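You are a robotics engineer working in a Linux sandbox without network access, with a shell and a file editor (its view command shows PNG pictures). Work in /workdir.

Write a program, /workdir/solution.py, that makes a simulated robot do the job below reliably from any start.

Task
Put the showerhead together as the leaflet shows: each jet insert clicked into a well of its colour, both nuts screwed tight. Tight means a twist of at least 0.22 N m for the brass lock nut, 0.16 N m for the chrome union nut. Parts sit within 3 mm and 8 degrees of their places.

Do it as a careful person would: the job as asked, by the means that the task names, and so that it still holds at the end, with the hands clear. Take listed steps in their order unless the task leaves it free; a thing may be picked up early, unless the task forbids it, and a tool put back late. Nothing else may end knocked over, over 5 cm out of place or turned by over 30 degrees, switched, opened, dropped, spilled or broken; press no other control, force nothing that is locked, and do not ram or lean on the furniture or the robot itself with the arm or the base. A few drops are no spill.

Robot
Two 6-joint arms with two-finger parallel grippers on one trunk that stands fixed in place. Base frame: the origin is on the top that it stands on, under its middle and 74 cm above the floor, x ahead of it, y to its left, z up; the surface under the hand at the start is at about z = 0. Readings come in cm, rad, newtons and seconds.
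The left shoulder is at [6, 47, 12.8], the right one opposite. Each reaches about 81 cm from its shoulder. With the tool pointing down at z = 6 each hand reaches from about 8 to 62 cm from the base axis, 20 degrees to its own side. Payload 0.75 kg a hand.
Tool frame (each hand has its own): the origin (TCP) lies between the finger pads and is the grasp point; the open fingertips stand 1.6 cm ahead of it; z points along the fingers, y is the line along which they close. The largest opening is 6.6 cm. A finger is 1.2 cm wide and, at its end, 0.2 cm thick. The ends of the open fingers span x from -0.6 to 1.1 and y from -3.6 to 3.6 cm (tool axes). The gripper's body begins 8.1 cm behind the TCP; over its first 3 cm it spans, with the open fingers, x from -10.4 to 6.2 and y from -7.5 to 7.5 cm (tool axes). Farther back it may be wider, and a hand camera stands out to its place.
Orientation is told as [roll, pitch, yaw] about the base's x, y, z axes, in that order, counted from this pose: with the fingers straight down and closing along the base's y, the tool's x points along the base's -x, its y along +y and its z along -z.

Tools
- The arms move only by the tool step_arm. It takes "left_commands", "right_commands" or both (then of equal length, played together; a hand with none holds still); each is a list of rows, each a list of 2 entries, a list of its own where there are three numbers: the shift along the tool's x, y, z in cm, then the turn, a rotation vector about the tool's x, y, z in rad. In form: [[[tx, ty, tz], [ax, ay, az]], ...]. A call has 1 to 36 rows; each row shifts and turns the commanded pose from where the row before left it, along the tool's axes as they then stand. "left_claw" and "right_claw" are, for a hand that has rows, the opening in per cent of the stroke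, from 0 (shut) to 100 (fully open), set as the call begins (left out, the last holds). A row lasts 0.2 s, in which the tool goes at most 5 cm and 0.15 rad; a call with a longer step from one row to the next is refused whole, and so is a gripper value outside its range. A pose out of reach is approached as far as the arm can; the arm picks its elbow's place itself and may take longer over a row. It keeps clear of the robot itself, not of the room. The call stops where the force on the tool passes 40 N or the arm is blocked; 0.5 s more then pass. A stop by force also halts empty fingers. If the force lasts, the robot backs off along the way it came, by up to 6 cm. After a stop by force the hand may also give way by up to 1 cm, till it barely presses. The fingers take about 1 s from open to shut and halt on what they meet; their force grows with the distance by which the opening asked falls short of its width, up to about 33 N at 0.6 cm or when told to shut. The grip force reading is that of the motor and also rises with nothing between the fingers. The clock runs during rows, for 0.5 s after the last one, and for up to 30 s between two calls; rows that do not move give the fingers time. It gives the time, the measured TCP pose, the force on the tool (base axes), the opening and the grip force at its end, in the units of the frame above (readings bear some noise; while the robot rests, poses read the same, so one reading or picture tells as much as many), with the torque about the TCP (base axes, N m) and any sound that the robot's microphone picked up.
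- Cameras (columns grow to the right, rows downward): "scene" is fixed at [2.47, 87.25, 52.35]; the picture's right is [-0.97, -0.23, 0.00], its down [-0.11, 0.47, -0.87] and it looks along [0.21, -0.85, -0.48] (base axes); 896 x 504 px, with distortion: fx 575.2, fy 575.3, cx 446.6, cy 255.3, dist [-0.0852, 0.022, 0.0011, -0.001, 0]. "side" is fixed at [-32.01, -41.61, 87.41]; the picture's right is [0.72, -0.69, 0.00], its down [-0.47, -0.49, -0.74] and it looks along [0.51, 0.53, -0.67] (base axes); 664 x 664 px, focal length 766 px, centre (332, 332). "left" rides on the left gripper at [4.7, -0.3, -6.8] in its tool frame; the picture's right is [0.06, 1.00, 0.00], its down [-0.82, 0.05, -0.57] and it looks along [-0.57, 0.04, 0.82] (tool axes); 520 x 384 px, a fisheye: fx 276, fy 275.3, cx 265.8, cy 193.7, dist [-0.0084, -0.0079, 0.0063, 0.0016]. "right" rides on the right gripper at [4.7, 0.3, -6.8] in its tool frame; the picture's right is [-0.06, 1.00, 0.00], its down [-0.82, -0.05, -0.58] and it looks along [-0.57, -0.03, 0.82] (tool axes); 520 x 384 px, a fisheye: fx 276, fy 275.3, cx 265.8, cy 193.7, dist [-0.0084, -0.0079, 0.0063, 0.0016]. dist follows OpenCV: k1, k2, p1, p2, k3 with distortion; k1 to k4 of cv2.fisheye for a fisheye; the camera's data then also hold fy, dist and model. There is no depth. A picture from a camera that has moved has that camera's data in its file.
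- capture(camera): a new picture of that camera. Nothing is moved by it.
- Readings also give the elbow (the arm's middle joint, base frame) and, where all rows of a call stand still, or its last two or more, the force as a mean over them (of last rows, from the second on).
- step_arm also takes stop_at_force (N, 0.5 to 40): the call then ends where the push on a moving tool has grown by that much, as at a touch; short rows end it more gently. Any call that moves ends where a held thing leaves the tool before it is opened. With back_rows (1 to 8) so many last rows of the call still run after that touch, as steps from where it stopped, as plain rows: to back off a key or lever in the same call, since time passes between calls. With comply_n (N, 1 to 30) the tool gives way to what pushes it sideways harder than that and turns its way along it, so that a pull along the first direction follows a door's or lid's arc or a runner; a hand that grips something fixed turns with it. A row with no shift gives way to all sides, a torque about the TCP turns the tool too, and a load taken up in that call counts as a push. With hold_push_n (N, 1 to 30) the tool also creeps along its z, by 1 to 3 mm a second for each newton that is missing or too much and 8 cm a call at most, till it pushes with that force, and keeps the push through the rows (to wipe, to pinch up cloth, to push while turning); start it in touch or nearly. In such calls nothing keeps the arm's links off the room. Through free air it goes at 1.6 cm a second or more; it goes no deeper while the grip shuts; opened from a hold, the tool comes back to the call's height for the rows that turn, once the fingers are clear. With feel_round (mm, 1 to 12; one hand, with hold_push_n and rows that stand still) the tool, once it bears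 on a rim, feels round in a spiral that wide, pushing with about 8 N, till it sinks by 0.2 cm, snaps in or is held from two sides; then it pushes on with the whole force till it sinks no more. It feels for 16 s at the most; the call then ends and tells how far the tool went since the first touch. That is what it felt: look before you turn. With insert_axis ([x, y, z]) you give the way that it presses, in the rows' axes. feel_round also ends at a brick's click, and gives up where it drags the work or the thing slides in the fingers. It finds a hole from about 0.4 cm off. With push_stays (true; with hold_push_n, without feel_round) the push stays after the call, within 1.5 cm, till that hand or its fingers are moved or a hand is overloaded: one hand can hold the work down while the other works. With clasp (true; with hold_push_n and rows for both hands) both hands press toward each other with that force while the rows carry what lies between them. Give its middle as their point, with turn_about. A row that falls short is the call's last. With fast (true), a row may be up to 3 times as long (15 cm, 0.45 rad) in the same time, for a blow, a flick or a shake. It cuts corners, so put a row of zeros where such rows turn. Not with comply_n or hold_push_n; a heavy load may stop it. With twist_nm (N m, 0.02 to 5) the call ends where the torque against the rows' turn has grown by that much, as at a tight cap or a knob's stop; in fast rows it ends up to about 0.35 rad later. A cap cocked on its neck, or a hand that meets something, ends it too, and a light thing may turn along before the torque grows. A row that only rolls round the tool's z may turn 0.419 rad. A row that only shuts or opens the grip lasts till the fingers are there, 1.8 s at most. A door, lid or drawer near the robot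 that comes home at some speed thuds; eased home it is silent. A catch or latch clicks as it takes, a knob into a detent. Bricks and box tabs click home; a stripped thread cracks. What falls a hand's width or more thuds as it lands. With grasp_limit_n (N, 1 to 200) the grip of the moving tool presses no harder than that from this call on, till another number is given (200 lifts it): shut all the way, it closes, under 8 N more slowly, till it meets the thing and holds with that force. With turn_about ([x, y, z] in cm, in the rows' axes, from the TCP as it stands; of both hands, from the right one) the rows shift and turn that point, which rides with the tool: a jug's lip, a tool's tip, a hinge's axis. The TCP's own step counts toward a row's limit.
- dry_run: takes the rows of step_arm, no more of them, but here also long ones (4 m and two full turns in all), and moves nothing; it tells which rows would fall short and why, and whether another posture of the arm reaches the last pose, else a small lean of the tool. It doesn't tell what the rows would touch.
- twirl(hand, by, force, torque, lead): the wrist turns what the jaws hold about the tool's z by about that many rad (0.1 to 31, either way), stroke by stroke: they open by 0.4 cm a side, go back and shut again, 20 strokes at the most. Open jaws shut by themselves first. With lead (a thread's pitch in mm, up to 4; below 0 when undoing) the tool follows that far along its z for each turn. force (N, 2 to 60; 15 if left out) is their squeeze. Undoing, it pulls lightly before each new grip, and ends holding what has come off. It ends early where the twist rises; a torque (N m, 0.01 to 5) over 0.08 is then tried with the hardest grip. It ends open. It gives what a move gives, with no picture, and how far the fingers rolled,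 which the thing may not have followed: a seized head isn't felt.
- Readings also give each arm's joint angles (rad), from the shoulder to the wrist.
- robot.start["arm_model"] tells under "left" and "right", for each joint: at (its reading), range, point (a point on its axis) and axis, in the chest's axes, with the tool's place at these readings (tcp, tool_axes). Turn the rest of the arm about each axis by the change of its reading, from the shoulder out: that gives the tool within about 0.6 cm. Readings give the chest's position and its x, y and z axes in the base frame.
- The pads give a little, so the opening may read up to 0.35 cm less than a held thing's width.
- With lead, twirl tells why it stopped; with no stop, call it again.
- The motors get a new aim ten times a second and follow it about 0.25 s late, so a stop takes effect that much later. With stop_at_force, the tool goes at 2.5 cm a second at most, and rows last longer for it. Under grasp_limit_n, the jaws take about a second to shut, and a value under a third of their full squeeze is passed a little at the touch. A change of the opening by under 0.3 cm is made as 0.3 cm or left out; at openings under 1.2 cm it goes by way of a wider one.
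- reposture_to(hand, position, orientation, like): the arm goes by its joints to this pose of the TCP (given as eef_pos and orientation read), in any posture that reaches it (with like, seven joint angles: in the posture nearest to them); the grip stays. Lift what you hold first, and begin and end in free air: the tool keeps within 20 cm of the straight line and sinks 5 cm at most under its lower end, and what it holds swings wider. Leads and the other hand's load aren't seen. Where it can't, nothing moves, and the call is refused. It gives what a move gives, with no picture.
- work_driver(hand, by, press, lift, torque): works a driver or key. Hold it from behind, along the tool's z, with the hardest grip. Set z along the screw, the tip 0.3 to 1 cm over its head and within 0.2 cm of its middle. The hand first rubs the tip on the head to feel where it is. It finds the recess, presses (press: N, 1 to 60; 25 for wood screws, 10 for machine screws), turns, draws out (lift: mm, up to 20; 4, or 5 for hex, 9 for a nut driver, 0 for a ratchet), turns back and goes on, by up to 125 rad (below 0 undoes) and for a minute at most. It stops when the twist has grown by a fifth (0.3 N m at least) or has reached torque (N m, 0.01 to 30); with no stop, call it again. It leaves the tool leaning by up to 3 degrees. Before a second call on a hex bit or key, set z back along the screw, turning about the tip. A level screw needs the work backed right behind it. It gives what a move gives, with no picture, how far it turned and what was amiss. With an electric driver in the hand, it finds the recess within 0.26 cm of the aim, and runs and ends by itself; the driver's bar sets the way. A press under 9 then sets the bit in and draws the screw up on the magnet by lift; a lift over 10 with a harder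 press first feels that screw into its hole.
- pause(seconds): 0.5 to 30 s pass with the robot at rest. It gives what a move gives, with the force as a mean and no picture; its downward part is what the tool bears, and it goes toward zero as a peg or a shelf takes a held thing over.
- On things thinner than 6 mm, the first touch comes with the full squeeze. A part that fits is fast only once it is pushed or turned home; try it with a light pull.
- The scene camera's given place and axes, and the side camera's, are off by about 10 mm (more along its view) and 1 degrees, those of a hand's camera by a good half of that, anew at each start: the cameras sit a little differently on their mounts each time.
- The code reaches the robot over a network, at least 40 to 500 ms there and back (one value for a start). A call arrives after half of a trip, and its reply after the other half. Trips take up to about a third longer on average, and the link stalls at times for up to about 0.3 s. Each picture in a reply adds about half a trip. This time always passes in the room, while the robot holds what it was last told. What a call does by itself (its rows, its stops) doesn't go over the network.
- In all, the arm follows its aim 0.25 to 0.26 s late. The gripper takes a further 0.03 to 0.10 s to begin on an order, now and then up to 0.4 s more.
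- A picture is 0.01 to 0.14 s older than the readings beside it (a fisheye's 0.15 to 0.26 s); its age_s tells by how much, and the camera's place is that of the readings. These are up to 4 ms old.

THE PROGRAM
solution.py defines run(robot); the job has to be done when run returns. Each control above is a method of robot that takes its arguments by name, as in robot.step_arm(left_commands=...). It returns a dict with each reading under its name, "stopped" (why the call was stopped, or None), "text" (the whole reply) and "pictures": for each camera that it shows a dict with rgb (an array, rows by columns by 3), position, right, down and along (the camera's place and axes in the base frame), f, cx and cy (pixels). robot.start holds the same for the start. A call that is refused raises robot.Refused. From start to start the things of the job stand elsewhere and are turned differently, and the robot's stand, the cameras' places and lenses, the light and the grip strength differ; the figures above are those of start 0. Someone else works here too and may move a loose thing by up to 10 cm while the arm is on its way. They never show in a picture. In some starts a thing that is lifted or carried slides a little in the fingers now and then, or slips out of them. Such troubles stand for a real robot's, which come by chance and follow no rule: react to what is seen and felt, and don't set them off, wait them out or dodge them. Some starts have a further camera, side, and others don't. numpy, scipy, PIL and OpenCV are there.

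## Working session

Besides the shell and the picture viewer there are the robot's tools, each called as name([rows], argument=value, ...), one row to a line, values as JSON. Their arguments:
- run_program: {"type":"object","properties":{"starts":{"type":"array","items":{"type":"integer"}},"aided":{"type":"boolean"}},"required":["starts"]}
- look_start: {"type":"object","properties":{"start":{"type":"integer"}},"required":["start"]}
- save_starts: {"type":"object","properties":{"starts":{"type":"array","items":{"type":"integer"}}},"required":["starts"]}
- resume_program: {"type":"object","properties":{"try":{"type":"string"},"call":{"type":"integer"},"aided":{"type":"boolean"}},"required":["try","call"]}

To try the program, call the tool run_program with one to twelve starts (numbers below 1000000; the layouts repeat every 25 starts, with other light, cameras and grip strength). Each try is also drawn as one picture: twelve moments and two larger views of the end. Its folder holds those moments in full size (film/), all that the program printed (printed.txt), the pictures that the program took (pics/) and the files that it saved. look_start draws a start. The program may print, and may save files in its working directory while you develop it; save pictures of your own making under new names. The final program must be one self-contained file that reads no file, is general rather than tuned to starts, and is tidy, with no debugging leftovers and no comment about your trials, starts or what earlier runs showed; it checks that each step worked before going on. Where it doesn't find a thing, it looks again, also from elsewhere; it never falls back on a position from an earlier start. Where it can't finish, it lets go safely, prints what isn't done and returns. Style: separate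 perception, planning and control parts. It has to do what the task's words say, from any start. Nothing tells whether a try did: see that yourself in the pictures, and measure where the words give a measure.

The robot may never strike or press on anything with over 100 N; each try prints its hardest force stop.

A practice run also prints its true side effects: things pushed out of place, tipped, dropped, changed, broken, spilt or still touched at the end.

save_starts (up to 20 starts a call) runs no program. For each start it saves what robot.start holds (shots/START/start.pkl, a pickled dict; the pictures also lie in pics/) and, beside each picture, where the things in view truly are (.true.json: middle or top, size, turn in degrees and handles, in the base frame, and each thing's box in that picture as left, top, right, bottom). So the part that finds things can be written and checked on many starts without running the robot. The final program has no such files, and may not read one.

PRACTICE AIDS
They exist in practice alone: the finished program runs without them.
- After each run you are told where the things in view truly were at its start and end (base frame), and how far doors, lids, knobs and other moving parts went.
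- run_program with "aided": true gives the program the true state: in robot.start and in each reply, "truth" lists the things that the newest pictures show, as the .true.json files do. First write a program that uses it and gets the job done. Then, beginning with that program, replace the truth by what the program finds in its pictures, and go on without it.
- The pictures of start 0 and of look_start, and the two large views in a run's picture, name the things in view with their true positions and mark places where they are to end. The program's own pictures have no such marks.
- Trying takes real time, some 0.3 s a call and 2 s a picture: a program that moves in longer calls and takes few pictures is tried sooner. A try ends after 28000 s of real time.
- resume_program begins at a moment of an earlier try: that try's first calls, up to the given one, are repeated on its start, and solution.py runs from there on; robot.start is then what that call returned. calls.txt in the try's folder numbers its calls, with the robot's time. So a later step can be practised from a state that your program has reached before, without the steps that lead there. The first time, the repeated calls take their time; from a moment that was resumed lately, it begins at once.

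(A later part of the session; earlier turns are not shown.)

```bash
cd /workdir && ls -la . src runs && cat src/00_head.py src/10_geometry.py
```

```text
.:
total 132
drwxr-xr-x  9 agent agent  4096 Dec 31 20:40 .
drwxr-xr-x 22 root  root   4096 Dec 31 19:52 ..
-rw-r--r--  1 agent agent   435 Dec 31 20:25 G.pkl
drwxr-xr-x  2 agent agent  4096 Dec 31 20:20 __pycache__
-rw-r--r--  1 agent agent   250 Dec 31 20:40 build.py
-rw-r--r--  1 agent agent  2170 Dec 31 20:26 cal0.py
-rw-r--r--  1 agent agent  1836 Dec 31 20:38 cal1.py
-rw-r--r--  1 agent agent  1661 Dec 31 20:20 ex.py
-rw-r--r--  1 agent agent  1112 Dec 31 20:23 geo.py
-rw-r--r--  1 agent agent   915 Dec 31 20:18 mont.py
drwxr-xr-x  2 agent agent  4096 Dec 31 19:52 pics
-rw-r--r--  1 agent agent  5459 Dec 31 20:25 pnp0.py
-rw-r--r--  1 agent agent  2277 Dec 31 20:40 rec.py
drwxr-xr-x 10 agent agent  4096 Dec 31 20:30 runs
drwxr-xr-x 27 agent agent  4096 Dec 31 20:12 shots
-rw-r--r--  1 agent agent   514 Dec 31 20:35 show.py
-rw-r--r--  1 agent agent 30977 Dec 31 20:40 sol.py
-rw-r--r--  1 agent agent  2232 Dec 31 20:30 solution.py
drwxr-xr-x  2 agent agent  4096 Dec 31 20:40 src
-rw-r--r--  1 agent agent  1143 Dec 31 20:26 srv0.py
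-rw-r--r--  1 agent agent   873 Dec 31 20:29 srv1.py
drwxr-xr-x  3 agent agent  4096 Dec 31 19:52 start0
-rw-r--r--  1 agent agent   866 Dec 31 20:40 t_cal.py
drwxr-xr-x  2 agent agent  4096 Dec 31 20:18 v

runs:
total 40
drwxr-xr-x 10 agent agent 4096 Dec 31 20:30 .
drwxr-xr-x  9 agent agent 4096 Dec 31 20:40 ..
drwxr-xr-x  3 agent agent 4096 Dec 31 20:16 003_start13
drwxr-xr-x  4 agent agent 4096 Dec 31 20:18 004_start0
drwxr-xr-x  4 agent agent 4096 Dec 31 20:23 005_start13
drwxr-xr-x  4 agent agent 4096 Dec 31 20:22 005_start4
drwxr-xr-x  4 agent agent 4096 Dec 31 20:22 005_start7
drwxr-xr-x  4 agent agent 4096 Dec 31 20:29 006_start9
drwxr-xr-x  4 agent agent 4096 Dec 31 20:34 007_start1
drwxr-xr-x  4 agent agent 4096 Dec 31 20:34 007_start13

src:
total 48
drwxr-xr-x 2 agent agent 4096 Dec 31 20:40 .
drwxr-xr-x 9 agent agent 4096 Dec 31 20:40 ..
-rw-r--r-- 1 agent agent 1047 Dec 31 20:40 00_head.py
-rw-r--r-- 1 agent agent 7085 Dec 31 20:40 10_geometry.py
-rw-r--r-- 1 agent agent 6457 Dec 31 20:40 20_pictures.py
-rw-r--r-- 1 agent agent 9327 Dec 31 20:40 30_kit.py
-rw-r--r-- 1 agent agent 7053 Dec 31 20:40 60_arm.py
"""Puts the showerhead together as its leaflet shows. Lengths are in cm, in the robot's base frame."""

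import itertools

import cv2
import numpy as np
from scipy.optimize import least_squares
from scipy.spatial.transform import Rotation

# =============================================================================
# What is known beforehand: the robot's build and the kit's sizes
# =============================================================================

CAMERA_SEAT = {"left": ((4.71, -0.28, -6.82), (-28.07, -26.43, 83.63)),
               "right": ((4.71, 0.28, -6.82), (-26.86, -28.52, 90.20))}
WRIST_TO_TCP = 20.0
WRIST_REACH = 59.6
FULL_OPENING = 6.6
FINGERTIP = 1.6

# The kit's frame has its origin on the table under the face plate's stem, x away from the plate's tab.
BOARD_MIDDLE = np.array([-1.2, 0.0])
BOARD_HALF = np.array([13.5, 31.0])
BOARD_TOP = 0.9
BOARD_MARGIN = 0.29
WELL_CIRCLE = 4.3
WELL_RADIUS = 1.54
WELL_TOP = 1.97
WELL_FLOOR = 1.4
STEM_TOP = 8.3


class Trouble(Exception):
    """A step could not be done."""
# =============================================================================
# Geometry and kinematics
# =============================================================================

UP = np.array([0.0, 0.0, 1.0])
FINGERS_DOWN = np.diag([-1.0, 1.0, -1.0])


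def unit(v):
    v = np.asarray(v, float)
    return v / (np.linalg.norm(v, axis=-1, keepdims=True) + 1e-12)


def cross(a, b):
    a, b = np.asarray(a, float), np.asarray(b, float)
    return a[..., [1, 2, 0]] * b[..., [2, 0, 1]] - a[..., [2, 0, 1]] * b[..., [1, 2, 0]]


def rotation(vector):
    return cv2.Rodrigues(np.array(vector, float))[0]


def rotation_vector(matrix):
    return Rotation.from_matrix(matrix).as_rotvec()


def angle_between(a, b):
    """In degrees."""
    return float(np.degrees(np.arctan2(np.linalg.norm(cross(a, b)), np.dot(a, b))))


def turn_onto(a, b):
    """The smallest rotation that takes direction a to direction b."""
    axis = cross(a, b)
    if np.linalg.norm(axis) < 1e-9:
        axis = cross(a, [0.8, 0.6, 0.0] if abs(a[2]) > 0.5 else UP)
    return rotation(unit(axis) * np.radians(angle_between(a, b)))


def heading(yaw):
    return np.array([np.cos(yaw), np.sin(yaw), 0.0])


def bearing(vector):
    return float(np.arctan2(vector[1], vector[0]))


def flat_distance(a, b):
    return float(np.hypot(a[0] - b[0], a[1] - b[1]))


def frame(position=(0.0, 0.0, 0.0), axes=None):
    pose = np.eye(4)
    pose[:3, 3] = position
    if axes is not None:
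        pose[:3, :3] = axes
    return pose


def inverse(pose):
    return frame(-pose[:3, :3].T @ pose[:3, 3], pose[:3, :3].T)


def apply(pose, points):
    return np.asarray(points, float) @ pose[:3, :3].T + pose[:3, 3]


def nudged(pose, step):
    """The pose shifted by step[:3] and turned about its own origin by step[3:], in outer axes."""
    return frame(pose[:3, 3] + step[:3], rotation(step[3:]) @ pose[:3, :3])


def shifted(pose, shift):
    return frame(pose[:3, 3] + shift, pose[:3, :3])


def difference(pose, reference):
    """The step that nudges reference into pose."""
    return np.r_[pose[:3, 3] - reference[:3, 3], rotation_vector(pose[:3, :3] @ reference[:3, :3].T)]


def tool_axes(yaw, pitch=0.0, roll=0.0):
    """Fingers down, camera looking along yaw; pitch leans the camera's view towards the vertical."""
    return Rotation.from_euler("ZYX", [yaw, pitch, roll]).as_matrix() @ FINGERS_DOWN


def squared_up(matrix):
    u, _, v = np.linalg.svd(matrix)
    return u @ v


class ArmModel:
    """An arm's kinematics, with the errors that lie between its readings and where it truly is.

    The errors are six joint offsets, the sag of three joints under the arm's weight and the
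    camera's seat on the hand, each in units of its expected spread.
    """

    SPREAD = np.r_[[0.03, 0.015, 0.015, 0.05, 0.03, 0.02], [0.002, 0.004, 0.005], [0.5] * 3, [0.01] * 3]

    def __init__(self, start, side):
        data = start["arm_model"][side]
        self.used = [i for i, axis in enumerate(data["axis"]) if np.any(axis)]
        chest = frame(start["chest position"], squared_up(np.array(start["chest axes"]).T))
        self.home = np.array(data["at"])[self.used]
        self.limits = np.array(data["range"])[self.used]
        self.points = apply(chest, np.array(data["point"])[self.used])
        self.axes = unit(np.array(data["axis"])[self.used] @ chest[:3, :3].T)
        self.home_tool = chest @ frame(data["tcp"], squared_up(np.array(data["tool_axes"]).T))
        self.shoulder = self.points[1]
        self.given_seat = frame(CAMERA_SEAT[side][0], rotation(np.radians(CAMERA_SEAT[side][1])))
        self.errors = np.zeros(len(self.SPREAD))

    def chain(self, joints):
        """The tool's pose, and a point on each joint's axis and its direction."""
        turn, shift = np.eye(3), np.zeros(3)
        points, axes = np.empty((6, 3)), np.empty((6, 3))
        for i, (point, axis) in enumerate(zip(self.points, self.axes)):
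            points[i], axes[i] = turn @ point + shift, turn @ axis
            turn = turn @ rotation(axis * (joints[i] - self.home[i]))
            shift = points[i] - turn @ point
        return frame(shift, turn) @ self.home_tool, points, axes

    def jacobian(self, joints, point=None):
        tool, points, axes = self.chain(joints)
        return np.hstack([cross(axes, (tool[:3, 3] if point is None else point) - points), axes]).T

    def joints_at(self, pose, seed):
        """Joint angles that give this pose in the error-free model, or None."""
        joints = np.array(seed, float)
        for _ in range(25):
            tool, points, axes = self.chain(joints)
            miss = difference(pose, tool)
            if np.abs(miss[:3]).max() < 1e-3 and np.abs(miss[3:]).max() < 1e-4:
                return joints
            jacobian = np.hstack([cross(axes, tool[:3, 3] - points), axes]).T
            step = np.linalg.lstsq(jacobian, miss, rcond=1e-7)[0]
            joints += step * min(1.0, 0.5 / np.abs(step).max())
        return None

    def joint_errors(self, joints):
        errors = self.errors * self.SPREAD
        tool, points, axes = self.chain(joints)
        masses = np.array([points[1] + points[2], points[2] + points[4], points[4] + tool[:3, 3]]) / 2
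        result = errors[:6].copy()
        for k, joint in enumerate((1, 2, 4)):
            moment = cross((masses[k:] - points[joint]).sum(0), -0.075 * UP) @ axes[joint]
            result[joint] += errors[6 + k] * moment
        return result

    def seat(self):
        return nudged(self.given_seat, (self.errors * self.SPREAD)[9:])

    def tool(self, readings):
        return self.chain(readings + self.joint_errors(readings))[0]

    def camera(self, readings):
        return self.tool(readings) @ self.seat()

    def readings_for(self, pose, seed=None):
        """The joint readings at which the tool truly has this pose, or None where it is out of reach."""
        if seed is None:
            seed = self.rough_joints(pose)
        wrist = pose[:3, 3] - WRIST_TO_TCP * pose[:3, 2]
        if np.linalg.norm(wrist - self.shoulder) > WRIST_REACH:
            return None
        joints = self.joints_at(pose, seed)
        if joints is None:
            return None
        readings = joints - self.joint_errors(joints - self.joint_errors(joints))
        inside = (readings > self.limits[:, 0] + 0.06) & (readings < self.limits[:, 1] - 0.06)
        return readings if inside.all() and readings[4] > 0.2 else None

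    def rough_joints(self, pose):
        """A posture near the pose, with the elbow up and the forearm not rolled over."""
        wrist = pose[:3, 3] - WRIST_TO_TCP * pose[:3, 2]
        swing = bearing(wrist - self.shoulder) - bearing(self.points[4] - self.shoulder)
        joints = np.array([self.home[0] + swing * self.axes[0, 2], 0.0, 1.6, 0.0, 1.5, 0.0])
        joints[0] = (joints[0] + np.pi) % (2 * np.pi) - np.pi
        tool, _, axes = self.chain(joints)
        aligned = turn_onto(pose[:3, 2], tool[:3, 2]) @ pose[:3, :3]
        joints[5] = rotation_vector(aligned @ tool[:3, :3].T) @ axes[5]
        return joints
```

```bash
cd /workdir && cat src/20_pictures.py src/30_kit.py
```

```text
# =============================================================================
# Perception: pictures
# =============================================================================

# Mixes of red, green and blue that are higher on a paint than on what lies around it.
CONTRAST = {"green": (-0.5, 1.0, -0.5), "orange": (0.7, -0.1, -0.6), "red": (0.8, -0.6, -0.2),
            "brass": (0.55, 0.25, -0.8), "blue": (-0.8, 0.0, 0.8),
            "dark": (-0.2, -0.2, -0.2), "white": (0.3, 0.2, 0.1)}
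# Hue range in degrees and least saturation.
COLOURS = {"green": (95, 170, 0.27), "orange": (14, 33, 0.47), "red": (-20, 14, 0.42),
           "brass": (27, 75, 0.45), "blue": (190, 235, 0.2)}


class View:
    """A picture from a hand's fisheye camera, with where that camera truly was."""

    def __init__(self, picture, model, joints, opening):
        self.focal = np.array([picture["f"], picture["fy"]])
        self.centre = np.array([picture["cx"], picture["cy"]])
        self.distortion = np.r_[np.asarray(picture["dist"], float)[::-1], 1.0]
        axes = squared_up(np.array([picture["right"], picture["down"], picture["along"]]).T)
        read_tool = frame(picture["position"], axes) @ inverse(model.given_seat)
        self.readings = model.joints_at(read_tool, joints)
        self.opening = opening
        self.rgb = cv2.GaussianBlur(np.asarray(picture["rgb"], np.float32), (0, 0), 0.7)
        self.size = np.array(self.rgb.shape[1::-1])
        hsv = cv2.cvtColor(cv2.GaussianBlur(self.rgb, (0, 0), 0.6) / 255, cv2.COLOR_RGB2HSV)
        self.hue, self.saturation, self.value = (hsv[..., 0] + 60) % 360 - 60, hsv[..., 1], hsv[..., 2]
        self.relocate(model)

    def relocate(self, model):
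        self.tool = model.tool(self.readings)
        self.pose = self.tool @ model.seat()
        self.clear = self.unhidden(inverse(model.seat()))

    def unhidden(self, tool_to_camera):
        """The pixels that show neither the fingers nor the dark corners."""
        mask = np.zeros(self.value.shape, np.uint8)
        cv2.circle(mask, tuple(int(c) for c in self.centre), int(1.02 * self.focal[0]), 1, -1)
        m = ((self.value < 0.37) & (self.value * self.saturation < 0.07)).astype(np.uint8)
        m = cv2.morphologyEx(m, cv2.MORPH_OPEN, np.ones((5, 5)))
        n, l = cv2.connectedComponents(m)
        mask[cv2.dilate(np.isin(l, list(set(l[-3]) - {0})).astype(np.uint8), np.ones((9, 9))) > 0] = 0
        mask[:3], mask[-3:], mask[:, :3], mask[:, -3:] = 0, 0, 0, 0
        return mask

    def through_lens(self, local):
        off_axis = np.hypot(local[..., 0], local[..., 1]) + 1e-12
        angle = np.minimum(np.arctan2(off_axis, local[..., 2]), 1.5)
        scale = angle * np.polyval(self.distortion, angle ** 2) / off_axis
        return local[..., :2] * scale[..., None] * self.focal + self.centre

    def project(self, points, pose=None):
        pose = self.pose if pose is None else pose
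        return self.through_lens((np.asarray(points, float) - pose[:3, 3]) @ pose[:3, :3])

    def rays(self, pixels):
        flat = (np.asarray(pixels, float) - self.centre) / self.focal
        bent = angle = np.linalg.norm(flat, axis=-1) + 1e-12
        for _ in range(3):
            angle = bent / np.polyval(self.distortion, angle ** 2)
        local = np.concatenate([flat * (np.sin(angle) / bent)[..., None], np.cos(angle)[..., None]], -1)
        return local @ self.pose[:3, :3].T

    def on_level(self, pixels, height):
        """Where the rays through these pixels meet a level plane."""
        rays, eye = self.rays(pixels), self.pose[:3, 3]
        return eye + rays * ((height - eye[2]) / np.minimum(rays[..., 2], -0.02))[..., None]

    def sample(self, image, pixels):
        """The image at pixels given as a table of rows by columns by 2."""
        return cv2.remap(image, np.asarray(pixels, np.float32), None, cv2.INTER_LINEAR)

    def shows(self, pixels):
        index = np.clip(np.rint(pixels).astype(int), 0, self.size - 1)
        return self.clear[index[..., 1], index[..., 0]] > 0

    def mask(self, colour):
        low, high, saturation = COLOURS[colour]
        return ((self.hue > low) & (self.hue < high) & (self.saturation > saturation)
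                & (self.value > 0.08) & (self.clear > 0))

    def snap(self, pixels, normals, contrasts, reach):
        """For each pixel, the offset along its normal to the best edge within reach, and that edge's strength.

        An edge is a fall of the given colour mix; with a mix of zero, any change of colour.
        """
        steps = np.arange(-reach - 1.0, reach + 1.01, 0.5)
        profile = self.sample(self.rgb, pixels[:, None] + steps[None, :, None] * normals[:, None])
        fall = profile[:, :-2] - profile[:, 2:]
        strength = np.where(contrasts.any(1)[:, None], np.einsum("nsc,nc->ns", fall, contrasts),
                            0.35 * np.linalg.norm(fall, axis=2))
        nearness = 1.0 - 0.5 * (steps[2:-2] / (reach + 0.5)) ** 2
        peaks = (strength[:, 1:-1] >= strength[:, :-2]) & (strength[:, 1:-1] > strength[:, 2:])
        best = (strength[:, 1:-1] * nearness * peaks).argmax(1)
        rows = np.arange(len(pixels))
        before, peak, after = (strength[rows, best + k] for k in range(3))
        offsets = steps[best + 2] + 0.25 * (before - after) / np.minimum(before - 2 * peak + after, -1e-6)
        seen = peaks[rows, best] & self.shows(pixels + np.clip(offsets, -reach, reach)[:, None] * normals)
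        return np.where(seen, offsets, 0.0), np.where(seen, peak, 0.0)

    def normals(self, points, tangents, outwards, pose=None):
        """Pixels of points on a line, and the line's normals in the picture on the side of outwards."""
        pixels = self.project(points, pose)
        along = unit(self.project(points + 0.01 * tangents, pose) - pixels)
        normals = np.c_[along[:, 1], -along[:, 0]]
        side = ((self.project(points + 0.01 * outwards, pose) - pixels) * normals).sum(1)
        return pixels, normals * np.where(side < 0, -1.0, 1.0)[:, None]


def circle(count):
    angles = (np.arange(count) + 0.5) * 2 * np.pi / count
    return np.c_[np.cos(angles), np.sin(angles), np.zeros(count)]


def edge_weights(offsets, strengths, reach):
    """Trust in each edge point: little where it is faint or far from where the others put it."""
    scale = max(0.5, reach / 3)
    return np.clip((strengths - 1.5) / 4.0, 0.0, 1.0) / (1 + (offsets / scale) ** 2) / scale ** 2
# =============================================================================
# Perception: the board with the face plate, and the arms' calibration on it
# =============================================================================

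class Kit:
    """The work board and the face plate in its holder."""

    def __init__(self, place, colours):
        self.place = np.array(place, float)
        self.colours = list(colours)

    @property
    def pose(self):
        return frame(self.place[:3], rotation(UP * self.place[3]))

    @staticmethod
    def well_layout(height):
        return np.array([WELL_CIRCLE * heading(k * np.pi / 3) + height * UP for k in range(6)])

    def wells(self, height=WELL_FLOOR):
        return apply(self.pose, self.well_layout(height))

    def stem(self, height=STEM_TOP):
        return apply(self.pose, height * UP)

    def off_board(self, points):
        """How far points lie outside the board's outline; below zero inside it."""
        return (np.abs(apply(inverse(self.pose), points)[..., :2] - BOARD_MIDDLE) - BOARD_HALF).max(-1)

    def ground(self, point):
        return self.place[2] + (BOARD_TOP if self.off_board(point) < 0 else 0.0)

    def outlines(self, eye, with_board):
        """Points on the kit's sharp outlines, their outward directions and contrasts, in the kit's frame."""
        ring, lines = circle(28), []
        for well, colour in zip(self.well_layout(0.0), self.colours):
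            far_side = ring @ (well - eye * [1, 1, 0]) > -WELL_RADIUS
            heights = np.where(far_side, WELL_TOP, WELL_FLOOR + 0.2)
            lines.append((well + WELL_RADIUS * ring + heights[:, None] * UP, ring, colour))
            lines.append((well + 1.03 * ring + WELL_FLOOR * UP, ring, "dark"))
        lines.append((0.53 * ring + STEM_TOP * UP, ring, "dark"))
        if with_board:
            half = BOARD_HALF - BOARD_MARGIN
            for outward in ([1, 0], [-1, 0], [0, 1], [0, -1]):
                along = np.abs(outward[::-1]) * half
                spots = BOARD_MIDDLE + half * outward + np.linspace(-0.97, 0.97, 50)[:, None] * along
                lines.append((np.c_[spots, np.full(50, BOARD_TOP)], np.tile([*outward, 0.0], (50, 1)), "blue"))
        return (np.vstack([line[0] for line in lines]), np.vstack([line[1] for line in lines]),
                np.vstack([np.tile(CONTRAST[line[2]], (len(line[0]), 1)) for line in lines]))

    def sight(self, view, guess):
        """The camera's pose in the kit's frame from the kit's outlines, and its covariance; or None."""
        pose = guess
        for reach, with_board in ((4, False), (5, False), (3, False), (10, True), (6, True), (3, True), (2, True)):
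            points, outwards, contrasts = self.outlines(pose[:3, 3], with_board)
            pixels, normals = view.normals(points, cross(UP, outwards), outwards, pose)
            offsets, strengths = view.snap(pixels, normals, contrasts, reach)
            slopes = np.array([((view.project(points, nudged(pose, 1e-4 * step)) - pixels) * normals).sum(1) / 1e-4
                               for step in np.eye(6)]).T
            step, prior = np.zeros(6), np.diag([0.3] * 3 + [300.0] * 3)
            for _ in range(4):
                weights = edge_weights(offsets - slopes @ step, strengths, reach)
                information = slopes.T @ (weights[:, None] * slopes) + prior
                step = np.linalg.solve(information, slopes.T @ (weights * offsets))
            pose = nudged(pose, step)
        matched = (strengths > 2.5) & (np.abs(offsets - slopes @ step) < 1.0)
        if matched[:-200].sum() < 120 or matched.sum() < 0.55 * view.shows(pixels).sum():
            return None
        return pose, 3.0 * np.linalg.inv(information) + np.diag([0.025] * 3 + [0.001] * 3) ** 2


def find_wells(view):
    """Six wells in a ring, as (middle, bearing of the first, {index: (pixel, colour)}); or None."""
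    pitch, span = 0.2, np.arange(-36.0, 36.0, 0.2)
    origin = view.on_level([view.centre[0], 0.5 * view.centre[1]], WELL_TOP - 0.2)
    grid = origin + np.stack([*np.meshgrid(span, span), np.zeros((len(span), len(span)))], -1)
    pixels = view.project(grid)
    radius = np.hypot(*np.meshgrid(np.arange(-11, 12), np.arange(-11, 12))) * pitch
    ring, rest = (radius > 1.1) & (radius < 1.65), (radius < 0.8) | ((radius > 2.0) & (radius < 2.3))
    kernel = (ring / ring.sum() - rest / rest.sum()).astype(np.float32)
    spots = []
    for colour in ("green", "orange"):
        low, high, _ = COLOURS[colour]
        paint = (view.hue > low) & (view.hue < high + 8) & (view.saturation > (0.2 if colour == "green" else 0.36))
        answer = cv2.filter2D(view.sample((paint * view.clear).astype(np.float32), pixels), -1, kernel)
        for row, column in np.argwhere((answer > 0.25) & (answer == cv2.dilate(answer, np.ones((15, 15))))):
            spots.append((complex(*grid[row, column, :2]), pixels[row, column], colour, answer[row, column]))
    spots = sorted(spots, key=lambda spot: -spot[3])[:24]
    places, sixth = np.array([spot[0] for spot in spots]), np.exp(1j * np.pi / 3 * np.arange(6))
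    best, best_score = None, 0.0
    for first, second in itertools.permutations(places, 2):
        if abs(abs(second - first) - WELL_CIRCLE) > 0.8:
            continue
        middle = first + (second - first) * sixth[1]
        misses = np.abs(middle + (first - middle) * sixth[:, None] - places)
        found = {k: spots[miss.argmin()] for k, miss in enumerate(misses) if miss.min() < 1.0}
        score = sum(spot[3] for spot in found.values())
        if len(found) >= 5 and score > best_score:
            best_score = score
            best = (np.array([middle.real, middle.imag]), float(np.angle(first - middle)),
                    {k: spot[1:3] for k, spot in found.items()})
    return best


def camera_from_wells(view, guess, wells):
    """The camera's pose in the kit's frame that fits the wells' pixels, near a guess."""
    points = Kit.well_layout(WELL_TOP - 0.2)[list(wells)]
    pixels = np.array([pixel for pixel, _ in wells.values()])

    def misses(step):
        return np.r_[(view.project(points, nudged(guess, step)) - pixels).ravel(), step / ([3.0] * 3 + [0.05] * 3)]

    return nudged(guess, least_squares(misses, np.zeros(6), loss="soft_l1", x_scale=[1, 1, 1, 0.05, 0.05, 0.05]).x)


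def renumbered(wells, by):
    return {(index - by) % 6: well for index, well in wells.items()}


def find_kit(view):
    """The kit from a picture that shows all six wells, turned so that its board covers what is blue; or None."""
    ring = find_wells(view)
    if ring is None or len(ring[2]) < 6:
        return None
    middle, yaw, wells = ring
    blue = view.mask("blue").astype(np.float32)
    ground = np.stack(np.meshgrid(np.arange(-36.0, 36.5), np.arange(-36.0, 36.5), [BOARD_TOP]), -1)[:, :, 0]
    board = (np.abs(ground[..., :2] - BOARD_MIDDLE) < BOARD_HALF).all(-1)
    choices = []
    for k in range(6):
        turned = renumbered(wells, k)
        kit = Kit([*middle, 0.0, yaw + k * np.pi / 3], [turned[i][1] for i in range(6)])
        camera = camera_from_wells(view, inverse(kit.pose) @ view.pose, turned)
        sighting = kit.sight(view, camera)
        pixels = view.project(ground, sighting[0] if sighting else camera)
        seen = view.shows(pixels) & (np.linalg.norm(ground, axis=-1) > 9.0)
        agreement = np.mean((view.sample(blue, pixels) > 0.5)[seen] == board[seen])
        choices.append((agreement if sighting else 0.0, k, kit))
    agreement, _, kit = max(choices)
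    return kit if agreement > 0.7 else None


class Calibration:
    """Finds the arms' errors and the kit's place from the hand cameras' sightings of the kit."""

    def __init__(self, kit):
        self.kit = kit
        self.sightings = []

    def add(self, model, view):
        """Takes a view in; tells whether the kit could be measured in it."""
        guess = inverse(self.kit.pose) @ view.pose
        ring = find_wells(view)
        if ring is not None:
            wells = renumbered(ring[2], round((self.kit.place[3] - ring[1]) / (np.pi / 3)))
            guess = camera_from_wells(view, guess, wells)
        sighting = self.kit.sight(view, guess)
        if sighting is None:
            return False
        pose, covariance = sighting
        self.sightings.append((model, view.readings, pose, np.linalg.inv(np.linalg.cholesky(covariance))))
        self.solve()
        return True

    def solve(self):
        models = list(dict.fromkeys(sighting[0] for sighting in self.sightings))
        count = len(ArmModel.SPREAD)

        def misses(values):
            self.kit.place = values[:4].copy()
            for k, model in enumerate(models):
                model.errors = values[4 + k * count:][:count].copy()
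            to_kit = inverse(self.kit.pose)
            return np.concatenate([whiten @ difference(to_kit @ model.camera(readings), pose)
                                   for model, readings, pose, whiten in self.sightings]
                                  + [values[4:], [values[2] / 0.2]])

        values = np.concatenate([self.kit.place] + [model.errors for model in models])
        values = least_squares(misses, values, loss="soft_l1", f_scale=3.0, x_scale="jac", max_nfev=8).x
        self.misses = misses(values)[:6 * len(self.sightings)]
```

```bash
cd /workdir && cat src/60_arm.py build.py rec.py t_cal.py show.py mont.py solution.py
```

```text
# =============================================================================
# Control: one arm
# =============================================================================

class Arm:
    """Moves a tool to true poses, making up for the joints' friction.

    Friction acts like play: a joint only follows once its command leads by a few mrad. The arm
    keeps track of how much of that play is taken up, and leads the command accordingly.
    """

    PLAY = np.array([0.0033, 0.011, 0.0075, 0.009, 0.004, 0.003])
    ROW_SHIFT, ROW_TURN, ROWS = 3.6, 0.115, 36

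    def __init__(self, robot, side):
        self.robot, self.side = robot, side
        self.model = ArmModel(robot.start, side)
        self.play = self.PLAY.copy()
        self.slack = np.zeros(6)
        self.read(robot.start)
        self.aim = self.joints.copy()

    def read(self, reply):
        self.reply = reply
        axes = Rotation.from_euler("xyz", reply[self.side + "_orientation"]).as_matrix() @ FINGERS_DOWN
        joints = np.array(reply[self.side + "_joint angles"])[self.model.used]
        exact = self.model.joints_at(frame(reply[self.side + "_eef_pos"], axes), joints)
        self.joints = joints if exact is None else exact
        self.opening = reply[self.side + "_gripper_width"]
        self.force = np.array(reply.get(self.side + "_mean force", reply[self.side + "_contact_force"]))

    @property
    def pose(self):
        return self.model.tool(self.joints)

    def look(self):
        picture = self.robot.capture(camera=self.side)["pictures"][self.side]
        return View(picture, self.model, self.joints, self.opening)

    def step(self, rows, opening=None, **options):
        if opening is not None:
            options[self.side + "_claw"] = float(np.clip(100 * opening / FULL_OPENING, 0, 100))
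        self.read(self.robot.step_arm(**{self.side + "_commands": rows}, **options))
        return self.reply

    def rows_through(self, aims):
        """Rows that take the command through these joint aims."""
        rows, previous = [], self.model.chain(self.aim)[0]
        for aim in aims:
            pose = self.model.chain(aim)[0]
            move = inverse(previous) @ pose
            shift, turn = move[:3, 3], rotation_vector(move[:3, :3])
            parts = int(max(np.linalg.norm(shift) / 4.9, np.linalg.norm(turn) / 0.148)) + 1
            for k in range(parts):
                rows.append([(rotation(-turn * k / parts) @ shift / parts).tolist(), (turn / parts).tolist()])
            previous = pose
        return rows

    def follow(self, path, opening=None, rest=0, **options):
        """Goes through joint readings, one a row; tells whether it got to the end unstopped."""
        start, bias = self.joints, self.aim - self.joints - self.slack
        slack, previous, aims = self.slack, self.joints, []
        for joints in path:
            moves = np.abs(joints - previous) > 0.0006
            slack = np.where(moves, self.play * np.sign(joints - previous), slack)
            previous = np.where(moves, joints, previous)
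            aims.append(joints + bias + slack)
        rows = self.rows_through(aims) + [STILL] * rest
        calls = -(-len(rows) // self.ROWS)
        for part in np.array_split(np.arange(len(rows)), calls):
            if self.step([rows[i] for i in part], opening, **options)["stopped"]:
                self.aim = self.joints + bias + self.slack
                return False
            opening = None
        reversed_once = (len(path) <= 2) & (slack * self.slack < 0) & (np.abs(path[-1] - start) < 0.03)
        shortfall = (path[-1] - self.joints) * np.sign(slack)
        self.play = np.clip(self.play + 0.3 * shortfall * reversed_once, 0.5 * self.PLAY, 2.5 * self.PLAY)
        self.aim, self.slack = aims[-1], self.play * np.clip(slack / self.play, -1, 1)
        return True

    def path(self, poses, pace=1.0):
        """Joint readings, one a row, through the tool poses; None where one is out of reach."""
        knots, here, joints = [self.joints], self.pose, self.joints
        lengths = [0.0]
        for pose in poses:
            near = np.abs(difference(pose, here)[3:]).max() < 0.3 and flat_distance(pose[:3, 3], here[:3, 3]) < 8
            goal = self.model.readings_for(pose, joints if near else None)
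            if goal is None:
                return None
            leg = leg_between(self.model, here, joints, pose, goal)
            if leg is None:
                return None
            for between, between_joints in leg:
                step = difference(between, here)
                lengths.append(lengths[-1] + 1e-6 + max(np.linalg.norm(step[:3]) / self.ROW_SHIFT,
                                                        np.linalg.norm(step[3:]) / self.ROW_TURN) / pace)
                knots.append(between_joints)
                here, joints = between, between_joints
        speeds = np.ones(int(np.ceil(lengths[-1] + (1.2 if lengths[-1] > 0.4 else 0.0))))
        if len(speeds) > 1:
            speeds[0], speeds[-1] = 0.5, 0.3
        marks = np.cumsum(speeds) / speeds.sum() * lengths[-1]
        return list(np.array([np.interp(marks, lengths, column) for column in np.array(knots).T]).T)

    def move(self, *poses, pace=1.0, opening=None, **options):
        path = self.path(poses, pace)
        if path is None:
            raise Trouble(f"the {self.side} arm cannot reach where it has to go")
        return self.follow(path, opening, **options)

    def settle(self, goal, point=(0.0, 0.0, FINGERTIP), tolerance=(0.05, 0.1)):
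        """Brings a point of the tool to goal, to within a level and an upright tolerance; gives what is missing."""
        for attempt in range(6):
            here = apply(self.pose, point)
            miss = goal - here
            if attempt == 5 or (np.hypot(*miss[:2]) < tolerance[0] and abs(miss[2]) < tolerance[1]):
                return miss
            step = np.linalg.solve(self.model.jacobian(self.joints, here)[:3, :3], miss)
            self.follow([self.joints + np.r_[step, 0.0, 0.0, 0.0]])


STILL = [[0.0, 0.0, 0.0], [0.0, 0.0, 0.0]]


def leg_between(model, start, start_joints, goal, goal_joints):
    """Poses and joint readings along a way that sweeps round the shoulder and turns as the joints would."""
    a, b = start[:3, 3] - model.shoulder, goal[:3, 3] - model.shoulder
    count = int(max(np.linalg.norm(b - a) / 2.5, np.abs(goal_joints - start_joints).max() / 0.15)) + 1
    leg = []
    for share in np.arange(1, count) / count:
        joints = start_joints + share * (goal_joints - start_joints)
        radius = (1 - share) * np.hypot(*a[:2]) + share * np.hypot(*b[:2])
        direction = heading((1 - share) * bearing(a) + share * bearing(b))
        pose = frame(model.shoulder + radius * direction + UP * (a[2] + share * (b[2] - a[2])),
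                     model.tool(joints)[:3, :3])
        joints = model.readings_for(pose, joints)
        if joints is None:
            return None
        leg.append((pose, joints))
    return leg + [(goal, goal_joints)]
import glob,sys
s='\n\n'.join(open(f).read().rstrip('\n')+'\n' for f in sorted(glob.glob('/workdir/src/*.py')))
open('/workdir/sol.py','w').write(s)
if 'final' in sys.argv: open('/workdir/solution.py','w').write(s)
print(len(s.splitlines()),'lines')
"""dev: records every call and reply; Replay feeds them back offline."""
import pickle,time,sys,traceback,cv2,numpy as np
def pack(r):
    r=dict(r)
    if r.get('pictures'):
        r['pictures']={k:{**p,'rgb':cv2.imencode('.png',np.ascontiguousarray(p['rgb']),[cv2.IMWRITE_PNG_COMPRESSION,1])[1]} for k,p in r['pictures'].items()}
    return r
def unpack(r):
    r=dict(r)
    if r.get('pictures'): r['pictures']={k:{**p,'rgb':cv2.imdecode(p['rgb'],1)} for k,p in r['pictures'].items()}
    return r
class Rec:
    def __init__(s,robot):
        s._r=robot;s.start=robot.start;s.Refused=robot.Refused;s._f=open('rec.pkl','wb');s.n=0;s.last=robot.start;s.truth=robot.start.get('truth')
        pickle.dump(('start',{},pack(robot.start)),s._f)
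    def __getattr__(s,name):
        def call(**kw):
            try: r=getattr(s._r,name)(**kw)
            except s.Refused as e:
                pickle.dump((name,kw,{'refused':str(e)}),s._f);s._f.flush();raise
            s.n+=1;s.last=r;s.truth=r.get('truth',s.truth)
            pickle.dump((name,kw,pack(r)),s._f);s._f.flush();return r
        return call
def load(d):
    out=[]
    with open(d+'/rec.pkl','rb') as f:
        while True:
            try: out.append(pickle.load(f))
            except Exception: return out
class End(BaseException): pass
class Replay:
    class Refused(Exception): pass
    def __init__(s,d,stop=None): s.L=load(d);s.start=unpack(s.L[0][2]);s.n=0;s.stop=stop;s.truth=s.start.get('truth')
    def __getattr__(s,name):
        def call(**kw):
            s.n+=1
            if s.n>=len(s.L) or (s.stop and s.n>s.stop): raise End('end')
            n,k,r=s.L[s.n]
            if n!=name: raise End(f'diverged at {s.n}: {n} recorded, {name} asked')
            if 'refused' in r: raise s.Refused(r['refused'])
            s.last=r;s.truth=r.get('truth',s.truth);return unpack(r)
        return call
def wrap(fn):
    def run(robot):
        so=sys.stdout;sys.stdout=open('out.txt','w',buffering=1);t=time.time();c=time.process_time()
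        try: fn(Rec(robot))
        except Exception: traceback.print_exc(file=sys.stdout);print(traceback.format_exc()[-300:],file=so)
        print('real',round(time.time()-t),'cpu',round(time.process_time()-c));sys.stdout.close();sys.stdout=so
    return run
from sol import *
import pickle,time
np.set_printoptions(precision=2,suppress=True,linewidth=170)
for s in ('005_start13','005_start4','005_start7','007_start1','007_start13'):
    d=pickle.load(open(f'runs/{s}/log.pkl','rb'));M={h:ArmModel(d['start'],h) for h in('left','right')};cal=None;t=time.time();oks=''
    for e in d['log'][1:]:
        if e['tag'] not in('','cal'): continue
        h=e['h'];v=View(e['pic'],M[h],np.array(e['r'][h+'_joint angles'])[M[h].used],6.6)
        if cal is None:
            k=find_kit(v)
            if k is None: print('nokit');continue
            cal=Calibration(k)
        oks+=str(int(cal.add(M[h],v)))
    print(s,oks,cal.kit.place,cal.kit.colours[:2],cal.misses.reshape(-1,6).std(0),round(time.time()-t,1))
    for h in M: e=M[h].errors*ArmModel.SPREAD;print('  ',np.degrees(e[:6]),e[6:9]*1000,e[9:12],np.degrees(e[12:]))
import sys,pickle,cv2
from mont import mont
d=pickle.load(open(sys.argv[1]+'/log.pkl','rb'));ims=[]
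crop=[int(v) for v in sys.argv[3].split(',')];sc=float(sys.argv[4]);cols=int(sys.argv[5])
for i,e in enumerate(d['log']):
    if any(k in e['tag'] for k in sys.argv[2].split(',')):
        im=cv2.resize(e['pic']['rgb'][crop[1]:crop[3],crop[0]:crop[2],::-1],None,fx=sc,fy=sc,interpolation=cv2.INTER_CUBIC)
        cv2.putText(im,f"{i} {e['tag']}",(3,14),0,0.5,(0,255,255),1);ims.append(im)
mont(ims,'v/a.png',cols)
import sys,cv2,numpy as np
def mont(files,out,cols=3,scale=1.0,crop=None):
    ims=[]
    for f in files:
        im=cv2.imread(f) if isinstance(f,str) else f
        if crop: im=im[crop[1]:crop[3],crop[0]:crop[2]]
        im=cv2.resize(im,None,fx=scale,fy=scale,interpolation=cv2.INTER_CUBIC if scale>1 else cv2.INTER_AREA)
        if isinstance(f,str): cv2.putText(im,f.split('/')[-1][:-4],(3,14),0,0.5,(0,255,255),1)
        ims.append(im)
    H=max(i.shape[0] for i in ims);W=max(i.shape[1] for i in ims)
    ims=[cv2.copyMakeBorder(i,0,H-i.shape[0],0,W-i.shape[1],0) for i in ims]
    while len(ims)%cols: ims.append(np.zeros_like(ims[0]))
    cv2.imwrite(out,np.vstack([np.hstack(ims[i:i+cols]) for i in range(0,len(ims),cols)]))
if __name__=='__main__':
    a=sys.argv[1:]; crop=None
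    if a[3].startswith('c'): crop=[int(x) for x in a.pop(3)[1:].split(',')]
    mont(a[3:],a[0],int(a[1]),float(a[2]),crop)
import sys,os; sys.path.insert(0,'/workdir')
from ex import *
def run(robot):
    sys.stdout=open('out.txt','w')
    x=X(robot)
    x.go('right',[30,-35,25],Rz(0))
    x.go('left',[30,25,22],Rz(0)); x.cap('left','cal')
    for p,y,pt,rl in [([33,10,20],0,20,0),([31,10,12],0,0,0),([33,12,12],-90,0,0),([33,12,12],-45,25,0),([30,14,12],-45,-20,0),([33,10,12],-45,0,20),([33,10,12],-45,0,-20),([33,22,14],-50,0,0)]:
        x.go('left',p,Rz(y,pt,rl)); x.cap('left','cal')
    T={}
    for e in [robot.start]+x.log:
        for t in e['truth']: T[(t['name'],tuple(t['centre']))]=t
    def around(h,t,views):
        c=np.array(t['centre']);top=c[2]+t['size'][2]/2;sh=np.array([6,47 if h=='left' else -47])
        az=np.degrees(np.arctan2(*(c[:2]-sh)[::-1]))
        for dy,pt,back,up in views:
            y=az+dy;d=np.array([np.cos(np.radians(y)),np.sin(np.radians(y)),0])
            p=np.array([c[0],c[1],top+up])-d*back
            x.go(h,[p[0],p[1],max(p[2],11)],Rz(y,pt)); x.go(h,p,Rz(y,pt)); x.cap(h,t['name'])
        x.go(h,[p[0],p[1],12],Rz(az))
    for (n,c),t in T.items():
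        if n in('brass lock nut','chrome union nut','red strainer','brass swivel','rubber washer','spreader disc') and t['tilt']<5:
            around('left',t,[(0,0,-1,2.5),(20,-35,0.5,2.5)])
        if n in('brass swivel','green jet insert','orange jet insert') and t['tilt']>80 and c[1]>0:
            around('left',t,[(-100,0,0,3),(-40,-20,0,3),(20,-20,0,3),(90,0,0,3),(140,0,0,3)])
    x.go('left',[38,22,16],Rz(0,-10));x.cap('left','leaf')
    x.go('left',[44,22,20],Rz(0,-10));x.cap('left','leaf')
    x.go('left',[44,12,20],Rz(0,-10));x.cap('left','leaf')
    x.go('left',[30,40,25],Rz(0))
    for p,y,pt,rl in [([30,-5,22],0,0,0),([30,0,12],45,0,0),([30,-2,14],100,0,0),([30,-3,14],0,0,0),([27,-4,16],45,15,0),([30,0,14],45,-25,0),([31,-2,14],45,0,20),([31,-2,14],45,0,-20)]:
        x.go('right',p,Rz(y,pt,rl)); x.cap('right','cal')
    for (n,c),t in T.items():
        if n=='back shell': around('right',t,[(0,0,-1,2.5),(0,-40,1,1.5)])
        if 'insert' in n and t['tilt']>80 and c[1]<0: around('right',t,[(-100,0,0,3),(-40,-20,0,3),(20,-20,0,3),(90,0,0,3),(140,0,0,3)])
    x.save()
    sys.stdout.close(); sys.stdout=sys.__stdout__
```

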